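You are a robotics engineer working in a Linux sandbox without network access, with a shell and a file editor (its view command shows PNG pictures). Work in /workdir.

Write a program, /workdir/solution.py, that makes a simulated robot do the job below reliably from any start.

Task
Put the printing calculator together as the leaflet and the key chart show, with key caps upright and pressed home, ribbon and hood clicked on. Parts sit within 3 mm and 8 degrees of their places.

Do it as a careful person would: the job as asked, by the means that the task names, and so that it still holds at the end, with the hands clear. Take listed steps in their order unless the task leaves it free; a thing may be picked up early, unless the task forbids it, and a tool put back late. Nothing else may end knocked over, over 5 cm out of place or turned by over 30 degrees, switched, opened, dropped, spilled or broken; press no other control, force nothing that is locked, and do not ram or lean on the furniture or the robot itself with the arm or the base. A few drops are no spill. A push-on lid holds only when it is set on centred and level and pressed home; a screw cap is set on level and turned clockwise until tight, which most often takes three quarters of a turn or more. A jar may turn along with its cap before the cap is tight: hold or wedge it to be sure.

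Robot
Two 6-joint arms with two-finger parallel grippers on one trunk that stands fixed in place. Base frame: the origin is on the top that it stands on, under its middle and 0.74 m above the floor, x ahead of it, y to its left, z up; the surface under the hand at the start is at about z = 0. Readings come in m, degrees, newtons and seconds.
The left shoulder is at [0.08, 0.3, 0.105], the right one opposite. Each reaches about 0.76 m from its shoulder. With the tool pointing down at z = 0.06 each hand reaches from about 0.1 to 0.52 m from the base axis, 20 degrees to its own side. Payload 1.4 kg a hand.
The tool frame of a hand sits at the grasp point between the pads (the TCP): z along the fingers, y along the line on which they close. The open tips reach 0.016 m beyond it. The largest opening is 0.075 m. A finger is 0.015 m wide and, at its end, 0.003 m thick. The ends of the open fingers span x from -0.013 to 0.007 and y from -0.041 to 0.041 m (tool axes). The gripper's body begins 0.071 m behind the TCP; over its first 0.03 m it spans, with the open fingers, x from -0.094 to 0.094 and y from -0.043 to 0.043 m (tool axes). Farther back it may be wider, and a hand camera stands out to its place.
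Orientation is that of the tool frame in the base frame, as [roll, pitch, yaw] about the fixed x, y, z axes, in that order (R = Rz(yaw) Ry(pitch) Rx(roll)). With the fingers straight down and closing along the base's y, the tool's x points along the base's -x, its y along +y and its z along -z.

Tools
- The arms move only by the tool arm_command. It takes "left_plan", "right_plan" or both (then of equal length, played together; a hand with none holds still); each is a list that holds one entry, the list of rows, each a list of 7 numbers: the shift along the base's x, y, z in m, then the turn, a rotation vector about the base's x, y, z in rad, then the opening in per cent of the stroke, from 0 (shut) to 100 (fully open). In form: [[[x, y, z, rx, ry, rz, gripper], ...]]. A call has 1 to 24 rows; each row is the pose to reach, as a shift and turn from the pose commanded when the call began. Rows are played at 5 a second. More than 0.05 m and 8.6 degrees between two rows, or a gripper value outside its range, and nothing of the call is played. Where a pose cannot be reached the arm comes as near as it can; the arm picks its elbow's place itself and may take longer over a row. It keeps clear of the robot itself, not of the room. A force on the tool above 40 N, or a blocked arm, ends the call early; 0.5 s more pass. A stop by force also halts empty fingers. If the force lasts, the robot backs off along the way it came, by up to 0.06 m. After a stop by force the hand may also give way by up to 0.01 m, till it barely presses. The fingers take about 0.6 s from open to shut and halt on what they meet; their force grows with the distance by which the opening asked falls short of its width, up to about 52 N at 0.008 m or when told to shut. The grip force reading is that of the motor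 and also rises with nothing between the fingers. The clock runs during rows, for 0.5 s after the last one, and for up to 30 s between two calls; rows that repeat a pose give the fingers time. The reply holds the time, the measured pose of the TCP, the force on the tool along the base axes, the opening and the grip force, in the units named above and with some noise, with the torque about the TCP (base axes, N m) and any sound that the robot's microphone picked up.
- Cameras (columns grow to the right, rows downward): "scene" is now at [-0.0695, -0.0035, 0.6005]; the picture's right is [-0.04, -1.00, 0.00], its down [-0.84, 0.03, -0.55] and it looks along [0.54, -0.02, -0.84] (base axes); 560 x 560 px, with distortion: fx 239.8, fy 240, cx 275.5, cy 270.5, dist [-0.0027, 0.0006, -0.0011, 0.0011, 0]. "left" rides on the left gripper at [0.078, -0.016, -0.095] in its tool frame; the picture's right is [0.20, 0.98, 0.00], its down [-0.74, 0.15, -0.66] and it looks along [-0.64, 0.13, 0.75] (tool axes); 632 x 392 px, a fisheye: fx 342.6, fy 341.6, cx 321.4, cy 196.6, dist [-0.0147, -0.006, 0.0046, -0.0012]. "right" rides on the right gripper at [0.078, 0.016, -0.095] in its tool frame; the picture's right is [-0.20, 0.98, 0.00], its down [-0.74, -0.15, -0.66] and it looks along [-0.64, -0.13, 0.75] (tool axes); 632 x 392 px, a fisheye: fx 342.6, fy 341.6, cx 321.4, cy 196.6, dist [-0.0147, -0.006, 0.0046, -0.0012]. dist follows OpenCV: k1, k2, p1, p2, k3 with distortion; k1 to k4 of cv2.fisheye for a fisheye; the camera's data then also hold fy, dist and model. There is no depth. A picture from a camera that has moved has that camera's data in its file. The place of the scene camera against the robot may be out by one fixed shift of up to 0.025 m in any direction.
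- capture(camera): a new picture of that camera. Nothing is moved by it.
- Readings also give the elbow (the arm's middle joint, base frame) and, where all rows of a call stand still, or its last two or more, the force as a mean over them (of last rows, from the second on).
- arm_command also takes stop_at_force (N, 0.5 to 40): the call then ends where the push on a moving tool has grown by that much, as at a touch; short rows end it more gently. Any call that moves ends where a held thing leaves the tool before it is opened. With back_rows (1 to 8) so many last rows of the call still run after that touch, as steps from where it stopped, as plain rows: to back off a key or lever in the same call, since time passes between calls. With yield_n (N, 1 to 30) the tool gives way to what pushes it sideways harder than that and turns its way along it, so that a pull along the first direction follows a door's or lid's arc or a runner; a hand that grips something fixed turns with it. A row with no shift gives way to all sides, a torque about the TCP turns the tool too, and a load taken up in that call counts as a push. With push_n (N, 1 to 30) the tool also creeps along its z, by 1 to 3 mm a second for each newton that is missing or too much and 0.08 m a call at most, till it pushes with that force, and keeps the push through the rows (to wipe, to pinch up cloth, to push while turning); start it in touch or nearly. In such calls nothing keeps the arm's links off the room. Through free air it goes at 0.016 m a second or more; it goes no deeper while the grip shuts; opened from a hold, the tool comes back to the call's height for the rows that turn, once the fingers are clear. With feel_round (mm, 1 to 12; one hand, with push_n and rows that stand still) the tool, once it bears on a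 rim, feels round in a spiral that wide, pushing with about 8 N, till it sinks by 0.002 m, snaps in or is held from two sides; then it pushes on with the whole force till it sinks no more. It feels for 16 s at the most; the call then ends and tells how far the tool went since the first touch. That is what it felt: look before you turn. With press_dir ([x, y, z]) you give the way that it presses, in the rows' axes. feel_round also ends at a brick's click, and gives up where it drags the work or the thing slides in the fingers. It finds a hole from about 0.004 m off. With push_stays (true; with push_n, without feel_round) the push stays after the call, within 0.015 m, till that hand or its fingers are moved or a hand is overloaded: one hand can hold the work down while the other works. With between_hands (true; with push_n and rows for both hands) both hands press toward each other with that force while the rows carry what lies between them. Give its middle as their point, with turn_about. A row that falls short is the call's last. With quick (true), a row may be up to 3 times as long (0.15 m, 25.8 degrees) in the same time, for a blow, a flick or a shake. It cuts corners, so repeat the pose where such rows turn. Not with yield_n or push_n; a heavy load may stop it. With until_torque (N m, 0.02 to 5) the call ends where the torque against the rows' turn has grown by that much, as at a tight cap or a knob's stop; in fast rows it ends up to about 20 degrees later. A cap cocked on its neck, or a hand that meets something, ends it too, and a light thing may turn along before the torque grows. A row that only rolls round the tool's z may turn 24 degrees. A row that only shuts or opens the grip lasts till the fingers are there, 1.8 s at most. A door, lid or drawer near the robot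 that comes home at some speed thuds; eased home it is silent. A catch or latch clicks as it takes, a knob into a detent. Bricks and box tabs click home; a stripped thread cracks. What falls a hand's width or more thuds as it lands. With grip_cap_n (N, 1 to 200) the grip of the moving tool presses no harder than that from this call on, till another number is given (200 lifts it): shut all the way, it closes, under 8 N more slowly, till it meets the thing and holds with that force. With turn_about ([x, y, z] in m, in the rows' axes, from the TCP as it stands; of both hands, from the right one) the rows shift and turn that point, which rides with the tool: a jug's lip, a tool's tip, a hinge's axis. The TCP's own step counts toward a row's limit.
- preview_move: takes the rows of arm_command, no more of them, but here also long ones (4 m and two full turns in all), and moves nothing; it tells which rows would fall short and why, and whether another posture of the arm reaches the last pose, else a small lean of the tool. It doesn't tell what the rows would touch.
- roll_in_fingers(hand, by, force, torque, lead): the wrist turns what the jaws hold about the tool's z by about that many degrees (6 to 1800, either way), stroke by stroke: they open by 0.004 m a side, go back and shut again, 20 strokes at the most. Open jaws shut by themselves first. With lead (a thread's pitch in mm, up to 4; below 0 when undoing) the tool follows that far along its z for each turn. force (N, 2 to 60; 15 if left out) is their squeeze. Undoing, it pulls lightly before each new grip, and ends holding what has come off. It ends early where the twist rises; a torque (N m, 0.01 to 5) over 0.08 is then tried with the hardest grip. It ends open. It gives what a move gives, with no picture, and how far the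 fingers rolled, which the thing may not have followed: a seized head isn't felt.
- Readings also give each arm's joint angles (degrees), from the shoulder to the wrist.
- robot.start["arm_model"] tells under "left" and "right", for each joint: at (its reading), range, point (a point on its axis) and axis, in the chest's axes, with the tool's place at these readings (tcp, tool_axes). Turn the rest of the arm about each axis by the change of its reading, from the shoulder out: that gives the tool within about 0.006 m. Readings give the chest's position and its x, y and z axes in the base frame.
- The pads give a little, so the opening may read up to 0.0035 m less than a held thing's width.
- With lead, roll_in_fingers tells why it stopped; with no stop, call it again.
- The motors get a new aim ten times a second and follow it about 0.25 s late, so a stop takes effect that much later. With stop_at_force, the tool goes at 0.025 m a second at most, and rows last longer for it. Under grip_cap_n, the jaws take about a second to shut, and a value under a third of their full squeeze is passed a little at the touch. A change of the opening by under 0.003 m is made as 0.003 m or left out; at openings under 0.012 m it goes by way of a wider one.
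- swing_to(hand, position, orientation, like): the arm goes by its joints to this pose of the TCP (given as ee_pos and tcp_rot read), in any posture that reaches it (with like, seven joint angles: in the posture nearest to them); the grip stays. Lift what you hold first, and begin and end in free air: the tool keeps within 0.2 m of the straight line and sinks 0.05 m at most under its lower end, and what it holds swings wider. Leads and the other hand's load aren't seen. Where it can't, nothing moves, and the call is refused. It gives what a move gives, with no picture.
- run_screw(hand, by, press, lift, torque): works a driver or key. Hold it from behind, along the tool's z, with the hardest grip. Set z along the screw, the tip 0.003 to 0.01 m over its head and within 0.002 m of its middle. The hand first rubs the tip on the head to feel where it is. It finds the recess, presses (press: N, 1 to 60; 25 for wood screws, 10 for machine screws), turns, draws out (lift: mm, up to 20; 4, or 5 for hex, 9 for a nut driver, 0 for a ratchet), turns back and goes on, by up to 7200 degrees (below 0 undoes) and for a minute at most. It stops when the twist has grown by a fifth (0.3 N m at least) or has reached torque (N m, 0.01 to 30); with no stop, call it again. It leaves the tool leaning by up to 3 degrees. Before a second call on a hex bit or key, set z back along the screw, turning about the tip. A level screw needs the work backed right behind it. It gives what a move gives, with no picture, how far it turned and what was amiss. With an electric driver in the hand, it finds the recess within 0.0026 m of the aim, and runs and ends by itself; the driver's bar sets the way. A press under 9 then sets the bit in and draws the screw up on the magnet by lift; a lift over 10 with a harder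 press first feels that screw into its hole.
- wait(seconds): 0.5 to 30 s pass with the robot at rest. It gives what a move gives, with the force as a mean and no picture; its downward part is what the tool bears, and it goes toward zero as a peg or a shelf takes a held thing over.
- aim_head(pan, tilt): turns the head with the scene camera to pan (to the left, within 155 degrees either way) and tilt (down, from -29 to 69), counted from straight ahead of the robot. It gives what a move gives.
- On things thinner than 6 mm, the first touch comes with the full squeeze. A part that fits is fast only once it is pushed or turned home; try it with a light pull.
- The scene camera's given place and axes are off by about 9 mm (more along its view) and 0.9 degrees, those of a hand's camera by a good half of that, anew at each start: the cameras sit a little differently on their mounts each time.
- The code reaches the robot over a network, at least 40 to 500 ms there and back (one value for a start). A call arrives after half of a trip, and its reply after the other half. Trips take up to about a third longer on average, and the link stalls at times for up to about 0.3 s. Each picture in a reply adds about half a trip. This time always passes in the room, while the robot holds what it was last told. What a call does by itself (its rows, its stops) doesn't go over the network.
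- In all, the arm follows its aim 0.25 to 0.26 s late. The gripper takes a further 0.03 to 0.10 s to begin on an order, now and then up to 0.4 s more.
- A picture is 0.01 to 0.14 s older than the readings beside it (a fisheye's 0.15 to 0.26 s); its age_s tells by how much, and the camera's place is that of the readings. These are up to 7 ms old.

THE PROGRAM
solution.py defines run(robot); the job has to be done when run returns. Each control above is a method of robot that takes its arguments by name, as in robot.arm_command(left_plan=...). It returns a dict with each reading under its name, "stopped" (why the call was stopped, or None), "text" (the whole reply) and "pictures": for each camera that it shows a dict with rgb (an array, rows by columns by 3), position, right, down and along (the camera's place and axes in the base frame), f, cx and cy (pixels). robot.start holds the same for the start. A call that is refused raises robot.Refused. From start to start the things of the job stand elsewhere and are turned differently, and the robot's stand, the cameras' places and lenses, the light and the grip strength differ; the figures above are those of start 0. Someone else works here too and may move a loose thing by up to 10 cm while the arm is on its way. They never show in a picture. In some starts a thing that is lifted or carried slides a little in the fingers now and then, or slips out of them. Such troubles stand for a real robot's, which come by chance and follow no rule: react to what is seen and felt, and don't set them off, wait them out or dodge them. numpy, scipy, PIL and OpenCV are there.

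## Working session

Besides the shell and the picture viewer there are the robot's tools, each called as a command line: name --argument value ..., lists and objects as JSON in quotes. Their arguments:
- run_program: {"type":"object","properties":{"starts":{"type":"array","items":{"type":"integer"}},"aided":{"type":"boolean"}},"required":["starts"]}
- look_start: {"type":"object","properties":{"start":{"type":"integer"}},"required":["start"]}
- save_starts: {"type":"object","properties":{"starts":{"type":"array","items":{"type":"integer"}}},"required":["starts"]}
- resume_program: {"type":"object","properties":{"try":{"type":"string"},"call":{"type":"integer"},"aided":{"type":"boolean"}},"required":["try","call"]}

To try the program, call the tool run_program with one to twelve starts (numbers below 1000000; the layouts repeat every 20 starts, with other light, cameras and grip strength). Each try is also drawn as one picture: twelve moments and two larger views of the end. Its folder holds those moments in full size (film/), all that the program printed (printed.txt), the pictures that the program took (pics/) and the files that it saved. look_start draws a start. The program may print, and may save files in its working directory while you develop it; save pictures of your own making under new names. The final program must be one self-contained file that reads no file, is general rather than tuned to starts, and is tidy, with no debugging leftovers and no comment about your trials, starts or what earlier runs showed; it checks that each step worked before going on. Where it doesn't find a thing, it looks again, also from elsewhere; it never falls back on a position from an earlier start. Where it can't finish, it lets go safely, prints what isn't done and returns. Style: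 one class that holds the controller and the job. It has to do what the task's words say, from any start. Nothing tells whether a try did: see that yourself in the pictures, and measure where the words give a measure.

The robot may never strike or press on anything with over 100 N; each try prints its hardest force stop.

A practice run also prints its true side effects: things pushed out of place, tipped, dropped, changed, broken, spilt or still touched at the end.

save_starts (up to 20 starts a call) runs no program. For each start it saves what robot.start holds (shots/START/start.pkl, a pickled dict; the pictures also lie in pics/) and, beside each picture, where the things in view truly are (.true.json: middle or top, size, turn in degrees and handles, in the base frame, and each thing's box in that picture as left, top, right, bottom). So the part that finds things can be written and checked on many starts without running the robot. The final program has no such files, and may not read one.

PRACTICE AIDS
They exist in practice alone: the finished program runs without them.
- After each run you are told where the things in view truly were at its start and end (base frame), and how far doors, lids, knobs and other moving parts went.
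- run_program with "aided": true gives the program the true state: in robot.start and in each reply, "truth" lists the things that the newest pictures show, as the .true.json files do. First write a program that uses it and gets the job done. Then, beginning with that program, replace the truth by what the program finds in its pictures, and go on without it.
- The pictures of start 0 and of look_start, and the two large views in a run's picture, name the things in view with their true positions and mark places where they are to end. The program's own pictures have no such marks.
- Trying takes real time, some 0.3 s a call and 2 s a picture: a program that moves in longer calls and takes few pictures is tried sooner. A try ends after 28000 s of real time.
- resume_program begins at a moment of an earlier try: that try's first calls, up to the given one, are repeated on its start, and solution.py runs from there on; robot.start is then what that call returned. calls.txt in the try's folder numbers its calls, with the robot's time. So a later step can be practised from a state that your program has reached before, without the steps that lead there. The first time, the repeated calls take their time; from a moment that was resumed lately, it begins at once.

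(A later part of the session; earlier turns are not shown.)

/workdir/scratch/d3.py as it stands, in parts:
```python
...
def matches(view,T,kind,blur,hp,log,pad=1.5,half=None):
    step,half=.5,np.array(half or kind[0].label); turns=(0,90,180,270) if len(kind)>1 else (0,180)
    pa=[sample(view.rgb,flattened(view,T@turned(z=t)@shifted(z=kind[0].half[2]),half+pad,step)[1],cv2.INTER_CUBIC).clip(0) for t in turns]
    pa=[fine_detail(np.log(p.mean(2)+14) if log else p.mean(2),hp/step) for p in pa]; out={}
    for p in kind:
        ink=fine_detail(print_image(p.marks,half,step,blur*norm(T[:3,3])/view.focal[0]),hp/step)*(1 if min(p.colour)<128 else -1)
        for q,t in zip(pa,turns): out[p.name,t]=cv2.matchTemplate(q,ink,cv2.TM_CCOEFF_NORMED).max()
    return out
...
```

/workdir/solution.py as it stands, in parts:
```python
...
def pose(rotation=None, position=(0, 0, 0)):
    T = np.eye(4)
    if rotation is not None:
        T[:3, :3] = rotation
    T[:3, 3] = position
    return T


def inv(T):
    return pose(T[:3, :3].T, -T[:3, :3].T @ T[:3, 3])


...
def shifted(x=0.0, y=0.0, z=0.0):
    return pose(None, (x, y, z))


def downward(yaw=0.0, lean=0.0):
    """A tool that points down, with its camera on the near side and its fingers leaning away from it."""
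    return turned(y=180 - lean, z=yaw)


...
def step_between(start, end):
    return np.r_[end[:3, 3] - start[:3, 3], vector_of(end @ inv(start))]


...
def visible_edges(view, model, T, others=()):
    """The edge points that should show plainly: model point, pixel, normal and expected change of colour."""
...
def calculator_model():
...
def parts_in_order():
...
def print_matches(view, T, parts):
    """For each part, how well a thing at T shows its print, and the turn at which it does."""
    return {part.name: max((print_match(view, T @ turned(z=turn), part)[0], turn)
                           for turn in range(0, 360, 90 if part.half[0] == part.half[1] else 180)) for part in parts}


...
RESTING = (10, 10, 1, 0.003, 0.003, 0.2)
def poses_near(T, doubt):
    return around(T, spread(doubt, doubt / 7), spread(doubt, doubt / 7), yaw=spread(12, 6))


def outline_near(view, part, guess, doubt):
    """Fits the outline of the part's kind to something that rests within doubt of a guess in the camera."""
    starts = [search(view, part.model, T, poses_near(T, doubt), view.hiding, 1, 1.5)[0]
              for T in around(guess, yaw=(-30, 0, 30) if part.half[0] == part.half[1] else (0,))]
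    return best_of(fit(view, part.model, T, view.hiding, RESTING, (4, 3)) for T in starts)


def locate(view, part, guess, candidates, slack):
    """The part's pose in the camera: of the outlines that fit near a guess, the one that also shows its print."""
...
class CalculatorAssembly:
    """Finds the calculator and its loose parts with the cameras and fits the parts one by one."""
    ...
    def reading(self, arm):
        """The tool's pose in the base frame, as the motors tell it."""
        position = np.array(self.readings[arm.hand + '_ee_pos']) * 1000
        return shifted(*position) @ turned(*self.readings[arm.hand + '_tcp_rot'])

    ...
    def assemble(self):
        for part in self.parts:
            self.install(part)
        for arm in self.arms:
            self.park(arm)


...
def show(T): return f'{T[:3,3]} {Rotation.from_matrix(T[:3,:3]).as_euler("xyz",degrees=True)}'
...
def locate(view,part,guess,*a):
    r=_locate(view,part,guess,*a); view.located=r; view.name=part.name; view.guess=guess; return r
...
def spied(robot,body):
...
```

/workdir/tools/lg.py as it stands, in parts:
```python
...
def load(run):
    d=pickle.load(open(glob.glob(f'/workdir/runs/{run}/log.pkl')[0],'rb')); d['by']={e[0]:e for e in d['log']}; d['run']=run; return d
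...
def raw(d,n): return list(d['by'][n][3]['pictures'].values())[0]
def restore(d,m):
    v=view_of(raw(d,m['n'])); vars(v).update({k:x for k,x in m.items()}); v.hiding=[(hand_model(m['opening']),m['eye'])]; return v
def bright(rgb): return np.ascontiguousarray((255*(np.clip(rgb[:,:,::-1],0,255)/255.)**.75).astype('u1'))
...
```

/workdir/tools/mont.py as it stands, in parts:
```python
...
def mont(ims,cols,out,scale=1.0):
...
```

```bash
cd /workdir && cat src/d_spot.py; echo ------; cat scratch/e7.py scratch/ab.py scratch/dev.py tools/mk.sh tools/lg.py tools/sv.py tools/st.py tools/nt.sh tools/ed.py
```

```text
# ---------------------------------------------------------------- finding loose parts

def flattened(view, T, half, step):
    """The pixels of a patch in the plane z = 0 of a pose in the camera; its x runs up and its y to the left."""
    x, y = np.meshgrid(-spread(half[0], step), -spread(half[1], step), indexing='ij')
    points = apply(T, np.dstack([x, y, 0 * x]))
    return points, project(view, points)


def print_image(marks, half, step, blur):
    """Strokes, each a width and a run of points (to the right, upward), as ink on a patch."""
    fine = np.zeros([round(2 * h / step + 1) * 4 for h in half], np.uint8)
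    for width, *path in marks:
        points = (np.reshape(path, (-1, 2)) * [1, -1] / step * 4 + np.array(fine.shape[::-1]) / 2 - 0.5) * 16
        cv2.polylines(fine, [np.round(points).astype(np.int32)], False, 255, round(width / step * 4), cv2.LINE_AA, 4)
    ink = cv2.resize(fine, None, fx=0.25, fy=0.25, interpolation=cv2.INTER_AREA).astype(np.float32)
    return cv2.GaussianBlur(ink, (0, 0), sigmaX=blur[1], sigmaY=blur[0])


def fine_detail(image):
    return image - cv2.GaussianBlur(image, (0, 0), 3.2)


def print_match(view, T, part, margin=(1.5, 1.5), step=0.5):
    """How well the top of a thing at T shows the part's print, and the pose near T that centres the print."""
    pixels = flattened(view, T @ shifted(z=part.half[2]), np.add(part.label, margin), step)[1]
    blur = [1.1 / max(norm(np.diff(pixels, axis=axis), axis=2).mean(), 0.1) for axis in (0, 1)]
    patch = fine_detail(np.log(sample(view.rgb, pixels).mean(2) + 14))
    ink = fine_detail(print_image(part.marks, part.label, step, blur)) * (1 if min(part.colour) < 128 else -1)
    scores = cv2.matchTemplate(patch, ink, cv2.TM_CCOEFF_NORMED)
    return scores.max(), T @ shifted(*(margin - step * np.array(np.unravel_index(scores.argmax(), scores.shape))))


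def print_matches(view, T, parts):
    """For each part, how well a thing at T shows its print, and the turn at which it does."""
    return {part.name: max((print_match(view, T @ turned(z=turn), part)[0], turn)
                           for turn in range(0, 360, 90 if part.half[0] == part.half[1] else 180)) for part in parts}


def tint(rgb):
    """Colour on a scale where hue counts for more than light and shade."""
    level = np.log(np.add(rgb, 14.0))
    return 3 * level - 2 * level.mean(-1, keepdims=True)


def plan_view(view, level, step=2.0):
    """The table around the camera as seen from straight above, and where it is in plain sight."""
    middle = shifted(*inv(view.frame)[:2, 3], level)
    points, pixels = flattened(view, view.frame @ middle, (300, 300), step)
    coarse = unit(points[::2, ::2])
    hidden = (cast(view.hiding, coarse.reshape(-1, 3))[2] >= 0).reshape(coarse.shape[:2])
    hidden = cv2.resize(cv2.dilate(hidden.astype(np.uint8), None), points.shape[:2])
    known = inside(view, pixels, 1) & (hidden == 0) & (apply(inv(view.room), points)[..., 0] < BOARD_FOOT)
    return Record(middle=middle, step=step, tint=tint(sample(view.rgb, pixels)), known=known)


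def blobs(plan, part, count):
    """Poses at which something of the part's size and colour stands out from the ground on every side."""
    image = np.dstack([plan.known * (plan.tint @ unit(tint(part.colour) - tint(GROUND))), plan.known]).astype('f4')
    size, centre = plan.known.shape, (np.array(plan.known.shape) - 1) / 2
    length = np.round(1.6 * part.half[:2] / plan.step).astype(int)
    reach = np.round(np.add.outer(part.half[:2], [-6, 0.5 * part.half[2] + 6]) / plan.step).astype(int)
    yaws = np.arange(0, 90, 45) if length[0] == length[1] else np.arange(0, 180, 15)
    scores = []
    for yaw in yaws:
        turn = cv2.getRotationMatrix2D(centre, -float(yaw), 1)
        squared = cv2.warpAffine(image, turn, size)
        strips = np.array([[np.roll(blurred, sign * offset, axis) for offset in reach[axis]]
                           for axis, blurred in enumerate((cv2.blur(squared, (length[1], 5)),
                                                           cv2.blur(squared, (5, length[0])))) for sign in (1, -1)])
        means, seen = strips[..., 0] / (strips[..., 1] + 1e-6), (strips[..., 1] > 0.25).all(1)
        contrasts = np.where(seen, np.tanh(means[:, 0] - means[:, 1]), 0.2)
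        score = np.where(seen.sum(0) > 2, contrasts.min(0) + contrasts.mean(0) / 2, 0)
        scores.append(cv2.warpAffine(score.astype('f4'), turn, size, flags=cv2.WARP_INVERSE_MAP))
    best, found = cv2.GaussianBlur(np.max(scores, 0), (0, 0), 1.5), []
    while len(found) < count and best.max() > 0.15:
        row, column = np.unravel_index(best.argmax(), size)
        yaw = yaws[np.argmax([score[row, column] for score in scores])]
        found.append(plan.middle @ shifted(*(centre - [row, column]) * plan.step) @ turned(z=yaw))
        cv2.circle(best, (int(column), int(row)), int(1.3 * reach[:, 1].min()), 0, -1)
    return found


RESTING = (10, 10, 1, 0.003, 0.003, 0.2)


def poses_near(T, doubt):
    return around(T, spread(doubt, doubt / 7), spread(doubt, doubt / 7), yaw=spread(12, 6))


def outline_near(view, part, guess, doubt):
    """Fits the outline of the part's kind to something that rests within doubt of a guess in the camera."""
    starts = [search(view, part.model, T, poses_near(T, doubt), view.hiding, 1, 1.5)[0]
              for T in around(guess, yaw=(-30, 0, 30) if part.half[0] == part.half[1] else (0,))]
    return best_of(fit(view, part.model, T, view.hiding, RESTING, (4, 3)) for T in starts)


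def locate(view, part, guess, candidates, slack):
    """The part's pose in the camera: of the outlines that fit near a guess, the one that also shows its print."""
    starts = [guess] + search(view, part.model, guess, candidates, view.hiding, 2, 1.5)
    if part.marks:
        starts.append(print_match(view, guess, part, np.round(0.4 * part.half[:2]) + 4)[1])
    fits = [fit(view, part.model, T, view.hiding, slack, (4, 3), guess) for T in starts]
    for found in fits:
        found.match = print_match(view, found.pose, part)[0] if part.marks else found.share
    return max(fits, key=lambda found: found.share + 2 * found.match)


def identify(view, kind, guess):
    """The sighting of a thing near the guess, with what it reads as among parts of one kind; or None."""
    found = outline_near(view, kind[0], view.frame @ guess, 8 + 0.3 * kind[0].half.max())
    if found.share < 0.45 or found.count < 25:
        return None
    matches = {kind[0].name: (found.share, 0)}
    if kind[0].marks:
        matches = print_matches(view, found.pose, kind)
        part = max(kind, key=lambda p: matches[p.name])
        T = found.pose @ turned(z=matches[part.name][1])
        found = locate(view, part, T, poses_near(T, 4), RESTING)
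        matches = print_matches(view, found.pose, kind)
    best = max(matches.values())[0]
    if found.share < 0.5 or best < 0.55:
        return None
    return Record(pose=inv(view.frame) @ found.pose, shape=kind[0], matches=matches, best=best,
                  trust=best - norm(found.pose[:3, 3]) / 1500)


def sightings_in(view, parts, earlier):
    """Everything in a picture that looks like one of the parts, or lies where one was seen earlier."""
    plan, kinds, sightings = plan_view(view, TRAY_FLOOR + 10), {}, []
    for part in parts:
        kinds.setdefault(part.kind, []).append(part)
    for key, kind in kinds.items():
        for guess in [s.pose for s in earlier if s.shape.kind == key] + blobs(plan, kind[0], len(kind) + 4):
            sightings.append(identify(view, kind, shifted(z=TRAY_FLOOR + kind[0].half[2] - guess[2, 3]) @ guess))
    return distinct(filter(None, sightings))


def distinct(sightings):
    """Of sightings at one spot, the most trustworthy."""
    kept = []
    for new in sorted(sightings, key=lambda s: -s.trust):
        if all(clearance(new.pose[None, :3, 3], [(old.shape.model, old.pose)]) > 3 for old in kept):
            kept.append(new)
    return kept
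------
def body(job):
    notes=open('notes.txt','w'); spy=job.spy
    def note(*a): print(spy.n,*a,file=notes,flush=True)
    spy.note=note
    def wrap(name,after):
        f=getattr(job,name)
        def g(*a,**k):
            try: r=f(*a,**k)
            except Setback as e: note('!!',name,e); raise
            after(r,*a); return r
        setattr(job,name,g)
    V=lambda:spy.views[-1]
    Q=lambda:'q %.2f %.2f'%(V().located.share,V().located.match)
    R=lambda:'reg %.2f %d'%(V().found.share,V().found.count)
    wrap('plan_grasp',lambda r,p,s:note('== plan',p.name,r and (r.arm.hand,np.array(r.info)),show(s)))
    wrap('scan',lambda r,*a:note('scan',' '.join('%s:%.2f'%(max(s.matches,key=s.matches.get),s.best) for s in r)))
    wrap('pick_up',lambda a,p:note('picked',Q(),untwist(a.held.in_hand@a.held.grasp)[[0,2,4]]*[1,1,57],round(job.opening(a),1)))
    wrap('watch',lambda r,a:note('  off',step_between(a.held.part.seat,r.part)*K,'slid',step_between(a.held.in_hand,inv(r.tool)@r.part)[[0,1,2,4]]*[1,1,1,57],Q(),R(),'F',job.readings[a.hand+'_ft_force']))
    wrap('feel_depth',lambda r,a,v:note('  felt',step_between(a.held.part.seat,v.part)[:3]))
    wrap('press_home',lambda r,a,p:note('  pressed',r))
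    wrap('move_frame',lambda r,T:note('FRAME',show(T)))
    wrap('set_on',lambda *a:0); wrap('put_back',lambda *a:note('put back'))
    wrap('sits_right',lambda r,a,p:note('sits',p.name,r,step_between(p.seat,inv(V().frame)@V().located.pose)*K,Q(),R()))
    try: tweak(job); job.assemble()
    except Exception as e: print('FAILED',repr(e)); note(traceback.format_exc())
    print('fitted',' '.join(p.name for p in job.parts if p.fitted))
def run(robot): spied(robot,body)
def tweak(job): pass
def tweak(job):
    def lift_for(part,target,attempt):
        touching = target<0 and job.parts.index(part)%2==int(job.robot.start['left_ee_pos'][0]*1e4)%2
        if target<0: job.spy.note('  mode','touch' if touching else 'clean')
        return 10 if touching and not attempt>2 else part.hover+10-target
    job.lift_for=lift_for


# ================= development only
import pickle, time, traceback
np.set_printoptions(suppress=True,linewidth=220,precision=2)
K=np.repeat([1,57.3],3)
def show(T): return f'{T[:3,3]} {Rotation.from_matrix(T[:3,:3]).as_euler("xyz",degrees=True)}'
NAMES=dict(zero='0',one='1',two='2',three='3',four='4',five='5',six='6',seven='7',eight='8',nine='9',plus='+',minus='-',total='T',printer='hood',paper='roll',ribbon='ribbon')
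class Spy:
    def __init__(s,robot):
        s.robot=robot; s.start=robot.start; s.Refused=robot.Refused; s.log=[]; s.n=0; s.views=[]; s.note=print
    def __getattr__(s,name):
        f=getattr(s.robot,name)
        def call(**k):
            s.n+=1; r=f(**k); s.log.append((s.n,name,k,r))
            extra=[l for l in r['text'].split('\n') if not l.startswith(('left_','right_','chest','head','clock','left joints','right joints','truth'))] if name=='arm_command' else []
            if r['stopped'] or extra: s.note('   #',name,str(r['stopped'])[:150],str(extra)[:300])
            return r
        return call
_locate,_sightings_in,_fit=locate,sightings_in,fit
def locate(view,part,guess,*a):
    r=_locate(view,part,guess,*a); view.located=r; view.name=part.name; view.guess=guess; return r
def sightings_in(view,*a):
    r=_sightings_in(view,*a); view.fresh=[Record(**{**vars(s),'shape':s.shape.name}) for s in r]; return r
def fit(view,model,*a,**k):
    r=_fit(view,model,*a,**k)
    if len(model.solids)>20 and r.share>=getattr(view,'found',r).share: view.found=r
    return r
def spied(robot,body):
    spy=Spy(robot); job=CalculatorAssembly(spy); look=job.look; t0=time.process_time()
    def seen(arm):
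        v=look(arm); v.n=spy.n; v.hand=arm.hand; v.eye=arm.eye; v.opening=job.opening(arm); v.kin=v.frame; v.held=arm.held and arm.held.part.name; v.fitted=[p.name for p in job.parts if p.fitted]; v.by=traceback.extract_stack()[-2].name; v.world=job.world
        spy.views.append(v)
        if len(spy.views)>3: spy.views[-4]=slim(spy.views[-4])
        return v
    slim=lambda v:v if isinstance(v,dict) else {k:x for k,x in vars(v).items() if k not in('rgb','light','hiding')}
    job.look=seen; job.spy=spy
    try: body(job)
    finally:
        print('calls',spy.n,'pictures',len(spy.views),'cpu',round(time.process_time()-t0),'clock',job.readings['clock'])
        pickle.dump(dict(start=spy.start,log=spy.log,views=[slim(v) for v in spy.views],world=job.world),open('log.pkl','wb'))
#!/bin/bash
cd /workdir; for f in src/*.py; do cat $f; [ $f != src/e_job.py ] && printf '\n\n'; done > solution.py; [ $# -gt 0 ] && cat scratch/dev.py "$@" >> solution.py; python -m py_compile solution.py
import sys,pickle,glob,functools; sys.path.insert(0,'/workdir'); sys.path.insert(0,'/workdir/tools')
from solution import *; from mont import mont
@functools.lru_cache(None)
def load(run):
    d=pickle.load(open(glob.glob(f'/workdir/runs/{run}/log.pkl')[0],'rb')); d['by']={e[0]:e for e in d['log']}; d['run']=run; return d
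def runs(pat): return [p.split('/')[-2] for p in sorted(glob.glob(f'/workdir/runs/{pat}/log.pkl'),key=lambda p:(p.split('/')[-2][:3],int(p.split('start')[-1].split('/')[0])))]
def raw(d,n): return list(d['by'][n][3]['pictures'].values())[0]
def restore(d,m):
    v=view_of(raw(d,m['n'])); vars(v).update({k:x for k,x in m.items()}); v.hiding=[(hand_model(m['opening']),m['eye'])]; return v
def bright(rgb): return np.ascontiguousarray((255*(np.clip(rgb[:,:,::-1],0,255)/255.)**.75).astype('u1'))
def truth(d,n):
    """true poses (calculator frame) from an aided reply"""
    t0={x['name'].split()[0]:x for x in d['start']['truth']}; o=np.array(t0['ribbon']['centre'][:2])*1000+[10,285]
    return {NAMES[t['name'].split()[0]]:shifted(*(np.array(t['centre'][:2])*1000-o),np.mean(t['foot_top_z'])*1000)@turned(z=t['yaw']+90) for t in (d['by'][n][3]['truth'] if n else d['start']['truth']) if t['name'].split()[0] in NAMES and 'tray' not in t['name']}
def label(im,s): cv2.putText(im,s,(4,14),0,0.5,(0,255,255),1); return im
"""sv.py [-z] run n,n,n [run n,n ...]: hand views with the fitted models drawn in"""
import sys; sys.path.insert(0,'/workdir/tools')
from lg import *
C=calculator_model(); P={p.name:p for p in parts_in_order()}
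def draw(d,m,zoom=0,marks=True):
    v=restore(d,m); k=3 if zoom else 1
    im=cv2.resize(bright(raw(d,m['n'])['rgb']),None,fx=k,fy=k,interpolation=cv2.INTER_CUBIC)
    def dots(model,T,col,hid):
        for q in visible_edges(v,model,T,hid).pixels: cv2.circle(im,tuple(int(x) for x in (q+.5)*k),1 if zoom else 0,col,-1)
    hid=list(v.hiding)
    if marks:
        if m['by']!='scan' and 'located' in m: dots(P[m['name']].model,m['located'].pose,(0,255,0),hid); hid.append((P[m['name']].model,m['located'].pose))
        if 'found' in m: dots(C,m['found'].pose,(255,255,0),hid+[(P[n].model,v.frame@P[n].seat) for n in m['fitted']])
        for s in m.get('fresh',[]): dots(P[s.shape].model,v.frame@s.pose,(0,255,0) if s.best>.65 else (0,0,255),hid)
    if zoom:
        c=(project(v,m['located'].pose[:3,3] if m['by']!='scan' and 'located' in m else apply(m['eye'],[0,0,12]))*k).astype(int); im=im[max(0,c[1]-160):c[1]+160,max(0,c[0]-210):c[0]+210]
    return label(np.ascontiguousarray(im[::-1,::-1]),f"{d['run']} {m['n']} {m['by']}")
if __name__=='__main__':
    a=sys.argv[1:]; zoom=a[0]=='-z'; a=a[zoom:]; ims=[]
    for r,ns in zip(a[::2],a[1::2]):
        d=load(r); ns=[int(x) for x in ns.split(',')]
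        ims+=[draw(d,m,zoom) for m in d['views'] if m['n'] in ns]
    mont(ims,3 if zoom else 2,'/workdir/scratch/o.png')
"""st.py RUN: one line per start: tries per part, and anything unusual"""
import sys,glob,re
for f in sorted(glob.glob(f'/workdir/runs/{sys.argv[1]}_*/notes.txt')):
    out=[];odd=[];n=0;plan=''
    for l in open(f):
        w=l.split()
        if '== plan' in l: plan=(re.findall(r"'(\w)\w+', array\(\[ *(-?\d+)[. ]*, *(\d+)",l) or [('-','','')])[0]; n=0
        if ' mode ' in l or ' off ' in l and False: n+=1; mode=w[-1][0]
        if ' sits ' in l: out.append(f"{w[2]}{'' if w[3]=='True' else '!'}:{plan[0]}{plan[2]}"+(f"{mode}{n}" if n else ''))
        if '!!' in l or 'pop' in l or 'thud' in l or 'FRAME' in l and int(w[0])>20 or 'Error' in l or ' # ' in l and 'snap' not in l: odd.append(l.strip()[:170])
    print(f.split('/')[-2],' '.join(out)); [print('     ',o) for o in odd[:12]]
#!/bin/bash
# nt.sh run from to
awk -v a=$2 -v b=$3 '$1>=a && $1<=b' /workdir/runs/$1/notes.txt | grep -v ' mode \|scan' | sed 's/  */ /g; s/\[ /[/g' | cut -c1-165
def sub(f,a,b,n=1):
    f='/workdir/src/'+[x for x in __import__('os').listdir('/workdir/src') if x.startswith(f)][0] if len(f)==1 else f
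    s=open(f).read(); assert a in s,(f,a); open(f,'w').write(s.replace(a,b) if n==0 else s.replace(a,b,n))
```

```bash
cd /workdir && ls runs | tail -12; python tools/st.py 015; ls runs/015_start5; ls runs/015_start5/film; grep -n "left the" -B6 -A12 runs/015_start5/notes.txt | cut -c1-220
```

```text
011_start1
012_start1
013_start1
014_start1
014_start14
014_start3
015_start0
015_start14
015_start2
015_start3
015_start4
015_start5
015_start0 ribbon:r10t2 hood:r10c2 roll:r30 7:l0c1 8:r10t2 9:l10c2 -:l20t1 4:l0c1 5:l0t1 6:r0c2 +:l10t1 1:l10c1 2:r0t1 3:l0c1 T:l0t1
      381 !! set_on 0 does not go onto its mount
      438 !! set_on 0 does not go onto its mount
      495 !! set_on 0 does not go onto its mount
015_start14 ribbon:r10c1 hood:r10t1 roll:r30 7:r20t1
      153 !! set_on 8 does not go onto its mount
      196 !! set_on 8 does not go onto its mount
      241 !! set_on 8 does not go onto its mount
015_start2 ribbon:r10t1 hood:r10c1 roll:r30 7:l0c1 8:r10t2 9:l10c1 -:l10t1 4:l0c2 5:l0t1
      210    # arm_command None ["right hand out of reach, approached as far as the arm can: row 2 (row 2: the arm would meet the robot's body; short by 0.006 m and 0.0 degrees
      210 !! pick_up the right hand fell short
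      219    # arm_command None ["right hand out of reach, approached as far as the arm can: row 2 (row 2: the arm would meet the robot's body; short by 0.006 m and 1.0 degrees
      219 !! pick_up the right hand fell short
      242    # arm_command None ["right hand out of reach, approached as far as the arm can: row 2 (row 2: the arm would meet the robot's body; short by 0.005 m and 0.0 degrees
      242 !! pick_up the right hand fell short
015_start3 ribbon:r30t5 hood:r30c1 roll:l10 7:l0c1 8:r30t4
      208 !! set_on 9 does not go onto its mount
      253 !! set_on 9 does not go onto its mount
      298 !! set_on 9 does not go onto its mount
015_start4 ribbon:r20t1
      89 !! pick_up hood is not to be found within reach
      127 !! pick_up hood is not to be found within reach
      169 !! pick_up hood is not to be found within reach
015_start5 ribbon:r20c1 hood:r20t1 roll:r0 7:l0t1 8:r10c1 9:l10t1 -:l10c3 4:l0t1 5:l0c1 6:r0t2 +:l10c1 1:l10t1
      141 !! set_on 7 does not go onto its mount
      204 !! set_on 7 does not go onto its mount
      400    # arm_command stopped in row 22 (right hand): the held thing left the tool; the commanded pose is now the measured one ['stopped in row 22 (right hand): the held t
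      400 !! set_on 2 is not between the fingers
      434 !! pick_up 2 is not to be found within reach
      468 !! pick_up 2 is not to be found within reach
calls.txt
film
film.png
log.pkl
notes.txt
pics
printed.txt
solution.py
00_0s.png
01_38s.png
02_80s.png
03_117s.png
04_173s.png
05_248s.png
06_354s.png
07_502s.png
08_698s.png
09_818s.png
10_962s.png
11_1074s.png
229-385   pressed True
230-389 sits 1 True [ 0.39  0.04 -0.65  1.06 -1.41  0.05] q 0.91 0.89 reg 0.65 555
231-389 == plan 2 ('right', array([ 0.  , 10.  ,  0.  , 19.36,  1.42])) [ -93.78 -170.42    9.7 ] [ 0.   0.  96.6]
232-392 scan 2:0.89
233-397 picked q 0.74 0.90 [-1.12 -0.31  0.05] 16.3
234-399   off [ 2.32 -1.   27.56 -0.47 -0.17 -0.14] slid [-0.3  -0.34 -0.31  0.04] q 0.86 0.86 reg 0.63 473 F [0.6, 1.5, -0.3]
235:400    # arm_command stopped in row 22 (right hand): the held thing left the tool; the commanded pose is now the measured one ['stopped in row 22 (right hand): the held thing left the tool; the commanded pose is now 
236-400 !! set_on 2 is not between the fingers
237-403 scan 0:0.91 T:0.83 3:0.79
238-405 scan 3:0.89
239-407 scan 0:0.92 T:0.88
240-409 scan 0:0.80
241-411 scan 3:0.91
242-413 scan T:0.83 3:0.85
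243-415 scan 0:0.84 T:0.82
244-417 scan 3:0.81
245-420 scan 
246-422 scan 
247-424 scan 
```

```bash
cd /workdir && head -50 runs/015_start4/notes.txt | cut -c1-200; python tools/sv.py 015_start4 25,27,29,67
```

```text
4 FRAME [337.45   5.59  20.16] [ 0.02 -0.04 -0.12]
13 scan 4:0.92 0:0.87 -:0.88 7:0.89 9:0.88 T:0.84 3:0.78
15 scan +:0.96 7:0.95 1:0.93 9:0.91 5:0.90 3:0.85
25 scan 6:0.96 roll:0.84 8:0.63 4:0.58
27 scan hood:0.79 ribbon:0.74
27 == plan ribbon ('right', array([ 0.  , 20.  ,  0.  , 20.08,  6.  ])) [  -6.21 -286.4    12.37] [ 0.    0.   -0.25]
29 scan ribbon:0.79
34 picked q 0.51 0.76 [-0.42 -0.61 -0.49] 55.0
36   off [-0.25 -3.76 33.14 -1.03  0.88 -0.48] slid [-0.07  0.03 -0.07  0.8 ] q 0.89 0.82 reg 0.62 324 F [0.3, 1.0, 1.0]
38   off [ 1.61  1.5  16.59  0.2   0.51  0.6 ] slid [0.01 0.06 0.   1.2 ] q 0.69 0.81 reg 0.67 419 F [-0.3, -0.2, 0.3]
40   off [ 0.08  0.83 14.82  0.34  0.21  0.54] slid [-0.01  0.05  0.02  1.32] q 0.75 0.79 reg 0.68 440 F [0.9, 0.8, -0.6]
40   mode touch
42   off [-0.27  0.03  1.85  0.31  1.29  0.46] slid [ 0.18 -0.2   0.12  2.36] q 0.60 0.81 reg 0.65 457 F [1.8, 1.3, 6.4]
43    # arm_command None ['heard: snap']
43   pressed True
47 sits ribbon True [-0.29  0.06  0.42  0.19 -1.08 -0.05] q 0.83 0.81 reg 0.59 348
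50 scan 4:0.94 0:0.90 -:0.90 T:0.88 9:0.89 7:0.88 3:0.80
52 scan +:0.95 1:0.92 7:0.89 9:0.89 5:0.88 3:0.80
54 scan 7:0.94 T:0.91 4:0.92 1:0.91 +:0.91 -:0.86 9:0.87 5:0.82
56 scan 0:0.89 4:0.89 -:0.85 4:0.82 roll:0.79
58 scan 7:0.96 +:0.94 3:0.91 1:0.89 9:0.88 5:0.88
60 scan 7:0.93 +:0.92 T:0.91 4:0.88 1:0.88 5:0.86 9:0.82 3:0.79
62 scan 4:0.88 0:0.86 -:0.86 T:0.87 1:0.86 +:0.82 4:0.80 6:0.75 4:0.77
64 scan +:0.96 5:0.89 3:0.83
67 scan 6:0.95 roll:0.79 8:0.65 2:0.63
69 scan hood:0.79 roll:0.66
69 == plan hood ('right', array([90.  , 20.  ,  0.  , 16.31,  0.53])) [  75.29 -232.3    19.31] [ 0.    0.   -0.33]
71 scan 
73 scan hood:0.87
73 == plan hood ('right', array([90.  , 20.  ,  0.  , 16.31,  0.53])) [  74.31 -229.86   18.06] [0.  0.  0.2]
75 scan 
77 scan 8:0.76 6:0.77
79 scan hood:0.78
79 == plan hood ('right', array([90.  , 20.  ,  0.  , 16.31,  0.53])) [  76.99 -233.99   19.33] [0.   0.   0.08]
81 scan 8:0.61 2:0.61
83 scan hood:0.83
83 == plan hood ('right', array([90.  , 20.  ,  0.  , 16.31,  0.53])) [  76.11 -234.63   18.05] [0.   0.   0.25]
85 scan 
87 scan 8:0.93 6:0.66
89 scan 6:0.57 7:0.58
89 !! pick_up hood is not to be found within reach
92 scan 4:0.92 0:0.89 7:0.91 -:0.89 T:0.88 9:0.88 3:0.81
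94 scan +:0.95 1:0.93 7:0.93 5:0.91 9:0.89 3:0.87
96 scan 7:0.93 T:0.91 4:0.90 1:0.89 -:0.89 +:0.90 9:0.76 5:0.73
98 scan 0:0.85 -:0.85 4:0.83 1:0.64
100 scan 7:0.96 3:0.93 +:0.93 1:0.91 9:0.90 5:0.88
102 scan 7:0.94 +:0.92 T:0.91 4:0.88 1:0.87 5:0.87 9:0.84 3:0.81
104 scan -:0.88 0:0.86 4:0.85 T:0.87 1:0.85 +:0.84 3:0.78 4:0.72 4:0.62
106 scan +:0.96 5:0.86 3:0.79
109 scan 6:0.96 roll:0.84 8:0.69 2:0.63
```

```bash
cd /workdir && python tools/sv.py 015_start4 27,29,69,71
```

```text
(no output)
```

View /workdir/scratch/o.png

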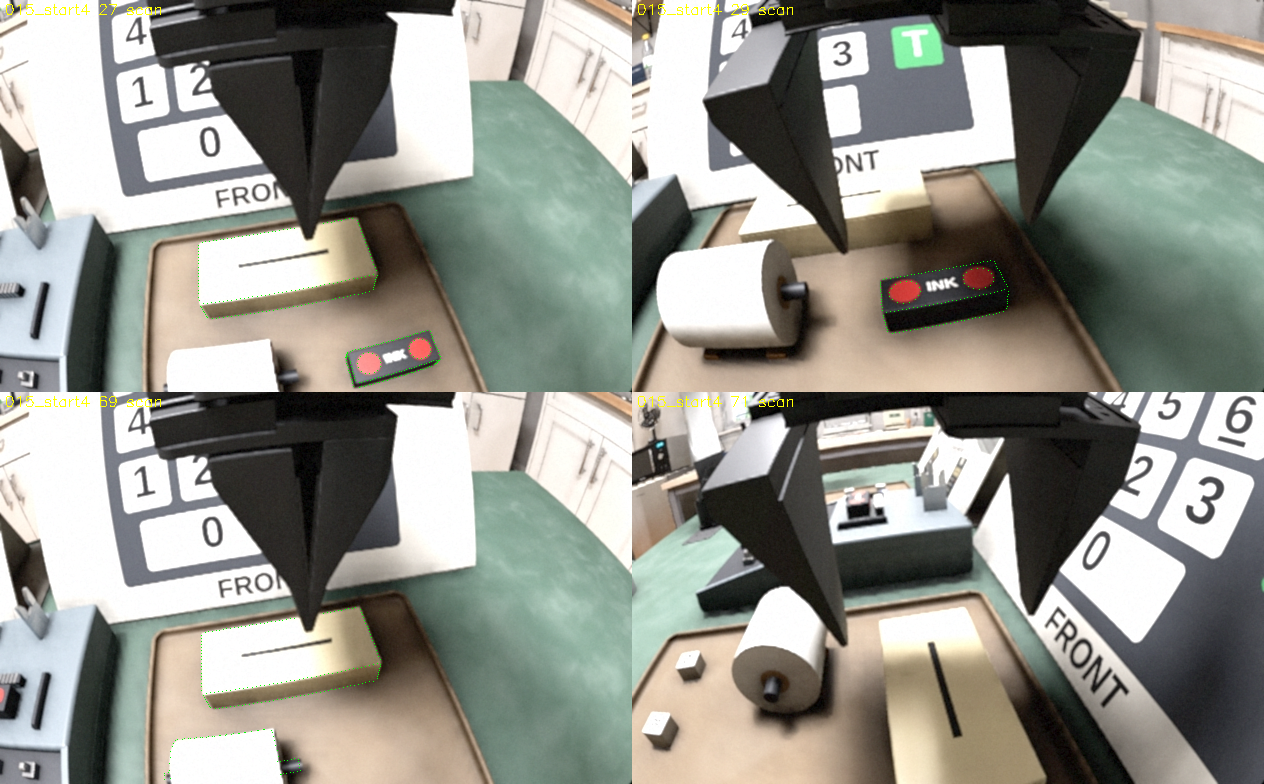

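```bash
cd /workdir && cat > tools/replay.py <<'EOF'
"""Replay a run's replies into the run's own program (or the current one)."""
import sys,pickle,importlib.util,os
class Done(BaseException): pass
class Replay:
    class Refused(Exception): pass
    def __init__(s,run,upto):
        s.d=pickle.load(open(f'/workdir/runs/{run}/log.pkl','rb')); s.start=s.d['start']; s.n=0; s.upto=upto; s.by={e[0]:e for e in s.d['log']}
    def __getattr__(s,name):
        def call(**k):
            s.n+=1
            if s.n>s.upto: raise Done
            e=s.by[s.n]; assert e[1]==name,(s.n,e[1],name); return e[3]
        return call
def module(run=None):
    spec=importlib.util.spec_from_file_location('solution',f'/workdir/runs/{run}/solution.py' if run else '/workdir/solution.py'); m=importlib.util.module_from_spec(spec); sys.modules['solution']=m; spec.loader.exec_module(m); return m
def replay(run,upto,own=True,hook=None):
    m=module(run if own else None); r=Replay(run,upto); job=m.CalculatorAssembly(r)
    if hook: hook(m,job,r)
    try: job.assemble()
    except Done: pass
    return m,job,r
EOF
cat > scratch/h1.py <<'EOF'
import sys; sys.path.insert(0,'/workdir/tools')
from replay import *
def hook(m,job,r):
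    f=job.scan
    def scan(*a):
        x=f(*a); print(r.n,[(s.shape.name,max(s.matches,key=s.matches.get),round(float(s.trust),2),s.pose[:2,3].round()) for s in job.sightings if s.pose[1,3]<0]); return x
    job.scan=scan
    g=job.likeliest
    def lk(p):
        x=g(p); print('   lk',r.n,p.name,x is not None); return x
    job.likeliest=lk
m,job,r=replay('015_start4',50,hook=hook)
EOF
python scratch/h1.py
```

```text
13 []
15 []
25 [('7', '6', 0.79, array([ -92., -294.])), ('roll', 'roll', 0.66, array([  -7., -189.])), ('7', '8', 0.47, array([ -92., -234.])), ('7', '4', 0.42, array([ -92., -173.]))]
27 [('7', '6', 0.79, array([ -92., -294.])), ('roll', 'roll', 0.66, array([  -7., -189.])), ('hood', 'hood', 0.63, array([  76., -231.])), ('ribbon', 'ribbon', 0.59, array([  -6., -286.])), ('7', '8', 0.47, array([ -92., -234.])), ('7', '4', 0.42, array([ -92., -173.]))]
   lk 27 ribbon True
   lk 27 ribbon True
29 [('7', '6', 0.79, array([ -92., -294.])), ('ribbon', 'ribbon', 0.68, array([  -5., -287.])), ('roll', 'roll', 0.66, array([  -7., -189.])), ('7', '8', 0.47, array([ -92., -234.])), ('7', '4', 0.42, array([ -92., -173.]))]
   lk 47 hood False
50 [('7', '6', 0.79, array([ -92., -294.])), ('roll', 'roll', 0.66, array([  -7., -189.])), ('7', '8', 0.47, array([ -92., -234.])), ('7', '4', 0.42, array([ -92., -173.]))]
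   lk 50 hood False
```

```bash
cd /workdir && cat > scratch/h2.py <<'EOF'
import sys; sys.path.insert(0,'/workdir/tools')
from lg import *
import solution as S
d=load('015_start4'); P={p.name:p for p in parts_in_order()}; C=calculator_model(); ims=[]
for n,src in ((71,69),(75,73),(81,79),(85,83)):
    m=[m for m in d['views'] if m['n']==n][0]; v=restore(d,m); v.hiding+=[(C,v.frame)]
    g=[s for s in [m for m in d['views'] if m['n']==src][0]['fresh'] if s.shape=='hood'][0].pose
    g=shifted(z=16-g[2,3])@g
    part=P['hood']; f=outline_near(v,part,v.frame@g,8+0.3*60)
    print(n,f.share,f.count,show(inv(v.frame)@f.pose),print_matches(v,f.pose,[part]))
    f2=locate(v,part,f.pose,poses_near(f.pose,4),RESTING); print('   ',f2.share,f2.match,show(inv(v.frame)@f2.pose))
    f3=locate(v,part,v.frame@g,poses_near(v.frame@g,12),RESTING); print('   ',f3.share,f3.match,show(inv(v.frame)@f3.pose))
    im=bright(raw(d,n)['rgb'])
    for T,c in ((v.frame@g,(0,0,255)),(f.pose,(0,255,0)),(f3.pose,(255,0,0))):
        for q in visible_edges(v,part.model,T,v.hiding).pixels: cv2.circle(im,tuple(int(x) for x in q),1,c,-1)
    ims.append(im[::-1,::-1].copy())
mont(ims[:2],2,'scratch/o.png')
EOF
python scratch/h2.py
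```

```text
71 0.3706896551724138 43 [  48.65 -211.49   15.75] [ -0.03   0.19 179.88] {'hood': (np.float32(0.30415994), 0)}
    0.3706896551724138 0.30276388 [  48.7  -211.03   15.48] [ -0.03   0.2  179.85]
    0.8163265306122449 0.85336053 [  76.16 -231.2    18.09] [  0.     0.21 179.8 ]
75 0.5955056179775281 53 [  52.3  -224.69   17.97] [   0.08    0.13 -179.99] {'hood': (np.float32(0.045915034), 0)}
    0.48314606741573035 0.44736952 [  48.46 -224.55   17.85] [  0.08   0.14 179.82]
    0.8787878787878788 0.8625267 [  76.17 -231.2    17.86] [  0.07   0.15 179.83]
81 0.4672897196261682 50 [  52.07 -221.7    16.01] [-0.01 -0.21  0.18] {'hood': (np.float32(0.012490332), 180)}
    0.37735849056603776 0.34009317 [  48.07 -222.03   16.19] [-0.01 -0.21  0.01]
    0.8198198198198198 0.8617516 [  75.82 -230.22   17.82] [ 0.07 -0.21  0.01]
85 0.2719298245614035 31 [  50.32 -221.4    15.77] [-0.03 -0.37 -3.17] {'hood': (np.float32(0.29574287), 180)}
    0.25663716814159293 0.3073883 [  50.17 -220.81   15.39] [-0.03 -0.4  -2.83]
    0.8739495798319328 0.8415733 [  75.93 -230.55   18.29] [ 0.01 -0.36 -0.01]
```

View /workdir/scratch/o.png

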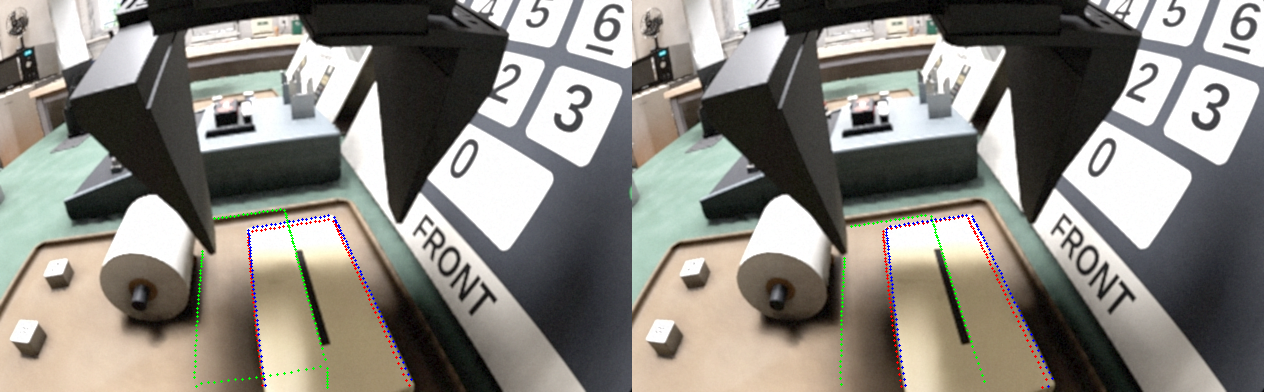

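```bash
cd /workdir && python - <<'EOF'
import sys; sys.path.insert(0,'/workdir/tools')
from lg import *
d=load('015_start5')
print(d['by'][400][3]['text'][:1500])
for n in (399,403,405,420,422,424):
    e=d['by'][n]
    print(n,e[1],[ (t['name'],t.get('tilt'),np.round(t['centre'],3)) for t in e[3].get('truth',[]) if 'two' in t['name']])
print([ (m['n'],m['hand'],m['by']) for m in d['views'] if m['n']>398][:40])
EOF
tail -30 runs/015_start5/printed.txt | cut -c1-250
```

```text
clock: 952.1
left_ee_pos: [0.2606, 0.4133, 0.1519]
left_tcp_rot: [179.0, 13.3, 175.7]
left_ft_force: [-0.5, 1.2, 0.4]
left_torque: [0.03, 0.01, 0.01]
left_opening: 0.0263
left_grasp_force: 0.1
left_joint angles: [-28.3, -11.5, 0.0, 107.9, 71.9, 83.8, -31.8]
left_elbow: [0.0311, 0.285, 0.3639]
right_ee_pos: [0.2729, 0.0182, 0.0726]
right_tcp_rot: [179.4, 7.1, 179.6]
right_ft_force: [0.8, 0.6, 0.8]
right_torque: [-0.05, 0.0, 0.02]
right_opening: 0.0
right_grasp_force: 27.6
right_joint angles: [53.3, 26.4, 0.0, 83.0, 65.9, 95.4, 53.4]
right_elbow: [0.142, -0.1901, 0.341]
right joints allow a turn about the tool's z of: [60.0, -180.0]
chest position: [0.0, 0.0, 0.105]
chest axes: [[1.0, 0.0, 0.0], [0.0, 1.0, 0.0], [0.0, 0.0, 1.0]]
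head pan, tilt: [0.0, 57.1]
stopped in row 22 (right hand): the held thing left the tool; the commanded pose is now the measured one
399 capture [('two key cap', 0, array([0.28, 0.02, 0.07]))]
403 capture [('two key cap', 118, array([0.26, 0.02, 0.04]))]
405 capture [('two key cap', 118, array([0.26, 0.02, 0.04]))]
420 capture [('two key cap', 118, array([0.26, 0.02, 0.04]))]
422 capture [('two key cap', 118, array([0.26, 0.02, 0.04]))]
424 capture [('two key cap', 118, array([0.26, 0.02, 0.04]))]
[(399, 'right', 'watch'), (403, 'left', 'scan'), (405, 'left', 'scan'), (407, 'left', 'scan'), (409, 'left', 'scan'), (411, 'left', 'scan'), (413, 'left', 'scan'), (415, 'left', 'scan'), (417, 'left', 'scan'), (420, 'right', 'scan'), (422, 'right', 'scan'), (424, 'right', 'scan'), (426, 'right', 'scan'), (428, 'right', 'scan'), (430, 'right', 'scan'), (432, 'right', 'scan'), (434, 'right', 'scan'), (437, 'left', 'scan'), (439, 'left', 'scan'), (441, 'left', 'scan'), (443, 'left', 'scan'), (445, 'left', 'scan'), (447, 'left', 'scan'), (449, 'left', 'scan'), (451, 'left', 'scan'), (454, 'right', 'scan'), (456, 'right', 'scan'), (458, 'right', 'scan'), (460, 'right', 'scan'), (462, 'right', 'scan'), (464, 'right', 'scan'), (466, 'right', 'scan'), (468, 'right', 'scan')]
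setback: 7 does not go onto its mount
setback: 7 does not go onto its mount
setback: 2 is not between the fingers
setback: 2 is not to be found within reach
setback: 2 is not to be found within reach
FAILED Setback('2 could not be fitted')
fitted ribbon hood roll 7 8 9 - 4 5 6 + 1
calls 468 pictures 160 cpu 152 clock 1073.5
```

View /workdir/runs/015_start5/film.png

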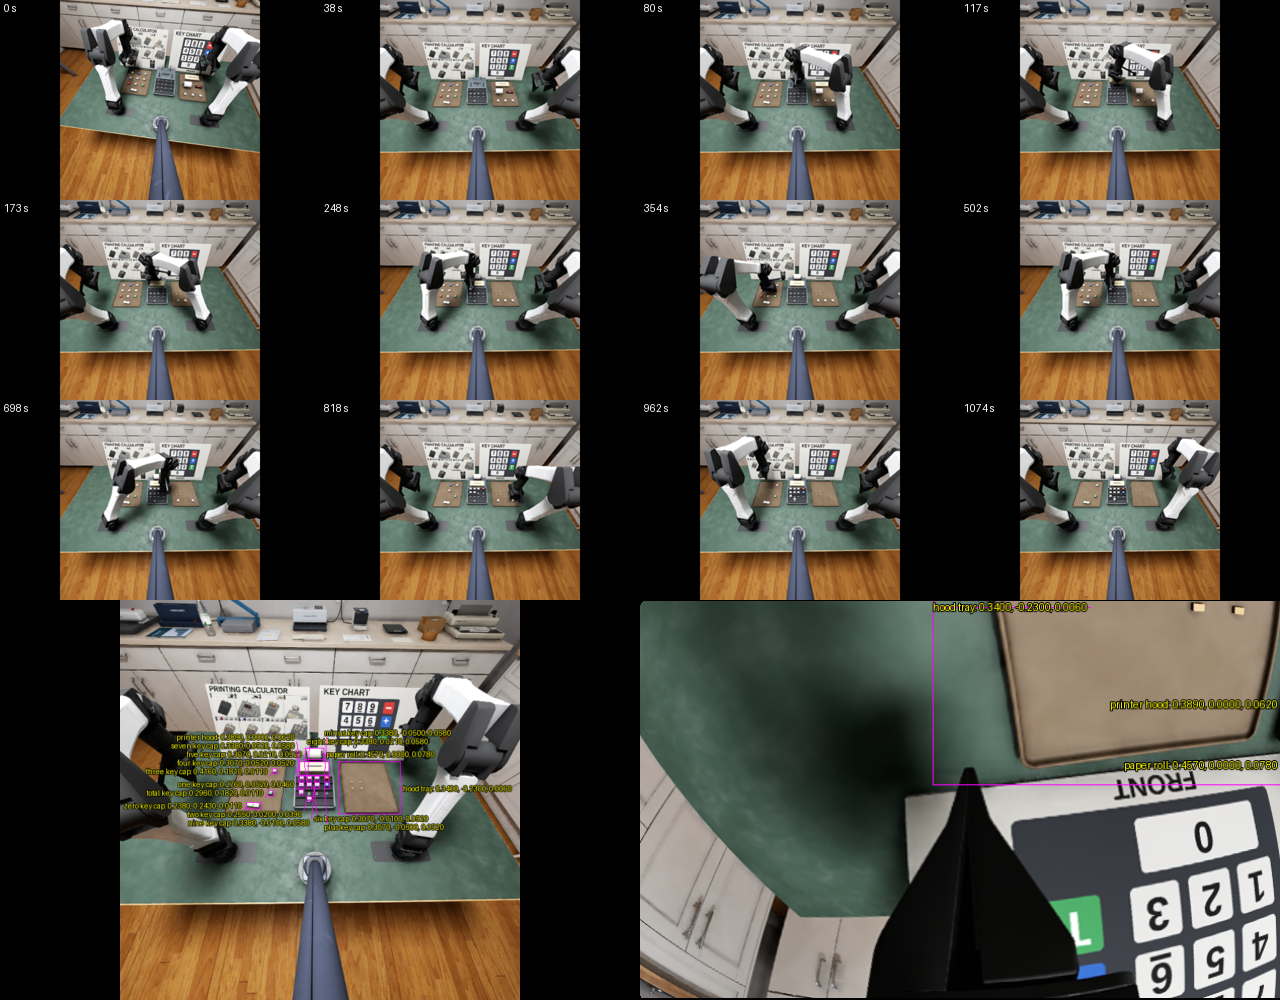

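```bash
cd /workdir && head -5 tools/pv.py; grep -l preview runs/*/solution.py | head; python - <<'EOF'
import pickle
d=pickle.load(open('runs/015_start2/log.pkl','rb'))
print(d['start']['arm_model']['right'])
print([e for e in d['log'] if e[0]==210][0][3]['text'][-700:])
EOF
cat > scratch/p1.py <<'EOF'
def body(job):
    arm=job.arms[1]; robot=job.robot.robot
    def pv(*goals):
        T=job.reading(arm); rows=[[*map(float,s[:3]/1000),*map(float,s[3:]),50.] for s in [step_between(T,g) for g in goals]]
        return robot.preview_move(right_plan=[rows])
    r=pv(shifted(205,-290,130)@downward(),shifted(205,-290,15)@downward()); print(r.keys()); print(r['text'], r['stopped'])
    r=pv(shifted(305,-290,130)@downward(),shifted(305,-290,15)@downward()); print(r['text'])
    for yaw,lean in ((0,0),(0,20),(90,0),(-90,0),(90,30),(90,-30),(-90,30),(45,0)):
        out=[]
        for y in (-300,-240,-180):
            s=''
            for x in range(140,300,20):
                r=pv(shifted(300,y,130)@downward(yaw,lean),shifted(300,y,15)@downward(yaw,lean),shifted(x,y,15)@downward(yaw,lean)); t=r['text']
                s+='B' if 'body' in t else 'x' if 'short' in t and 'row 3' in t else '.'
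            out.append(s)
        print(yaw,lean,out)
def run(robot): spied(robot,body)
EOF
tools/mk.sh scratch/p1.py
```

```text
"""pv.py run scale cols tag|index[:x0,y0,x1,y1] ..."""
import sys,pickle; sys.path.insert(0,'/workdir/tools')
from mont import *
import glob
L=[e for e in pickle.load(open(glob.glob(f'/workdir/runs/{sys.argv[1]}*/log.pkl')[0],'rb')) if e[1]=='cap']; sc=float(sys.argv[2]); ims=[]
{'at': [0.38, 26.62, 0.0, 73.52, 81.97, 89.74, 0.47], 'range': [[-148.0, 173.0], [-88.0, 118.0], [0.0, 0.0], [2.0, 175.0], [-88.0, 88.0], [2.0, 178.0], [-118.0, 118.0]], 'point': [[0.06, -0.3, -0.0409], [0.08, -0.2998, 0.0], [0.08, -0.2998, 0.0], [0.1983, -0.2991, 0.236], [0.45, -0.2974, 0.252], [0.4868, -0.2972, 0.1766], [0.446, -0.2973, 0.1428]], 'axis': [[0.0, 0.0, 1.0], [-0.0066, 1.0, 0.0], [0.0, 0.0, 0.0], [-0.0066, 1.0, 0.0], [-0.0066, 1.0, 0.0], [-0.9993, -0.0066, 0.0369], [-0.0369, 0.0043, -0.9993]], 'slides': [False, False, False, False, False, False, False], 'tcp': [0.3972, -0.2966, 0.0135], 'tool_axes': [[-0.9993, 0.0015, 0.0369], [0.0017, 1.0, 0.0042], [-0.0369, 0.0043, -0.9993]]}
29.8, -6.3, 0.0, 102.8, 77.0, 85.0, -25.9]
left_elbow: [0.052, 0.2958, 0.3669]
right_ee_pos: [0.2068, -0.2908, 0.041]
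right_tcp_rot: [179.1, -1.4, 177.6]
right_ft_force: [-1.1, -0.3, 1.4]
right_torque: [0.03, 0.03, -0.01]
right_opening: 0.0413
right_grasp_force: 0.0
right_joint angles: [1.3, -13.6, 0.0, 136.2, 58.8, 89.0, 3.7]
right_elbow: [0.018, -0.3011, 0.362]
right hand out of reach, approached as far as the arm can: row 2 (row 2: the arm would meet the robot's body; short by 0.006 m and 0.0 degrees)
right joints allow a turn about the tool's z of: [120.0, 0.0]
chest position: [0.0001, 0.0, 0.105]
chest axes: [[1.0, 0.0, 0.0], [0.0, 1.0, 0.0], [0.0, 0.0, 1.0]]
head pan, tilt: [0.0, 56.9]
```

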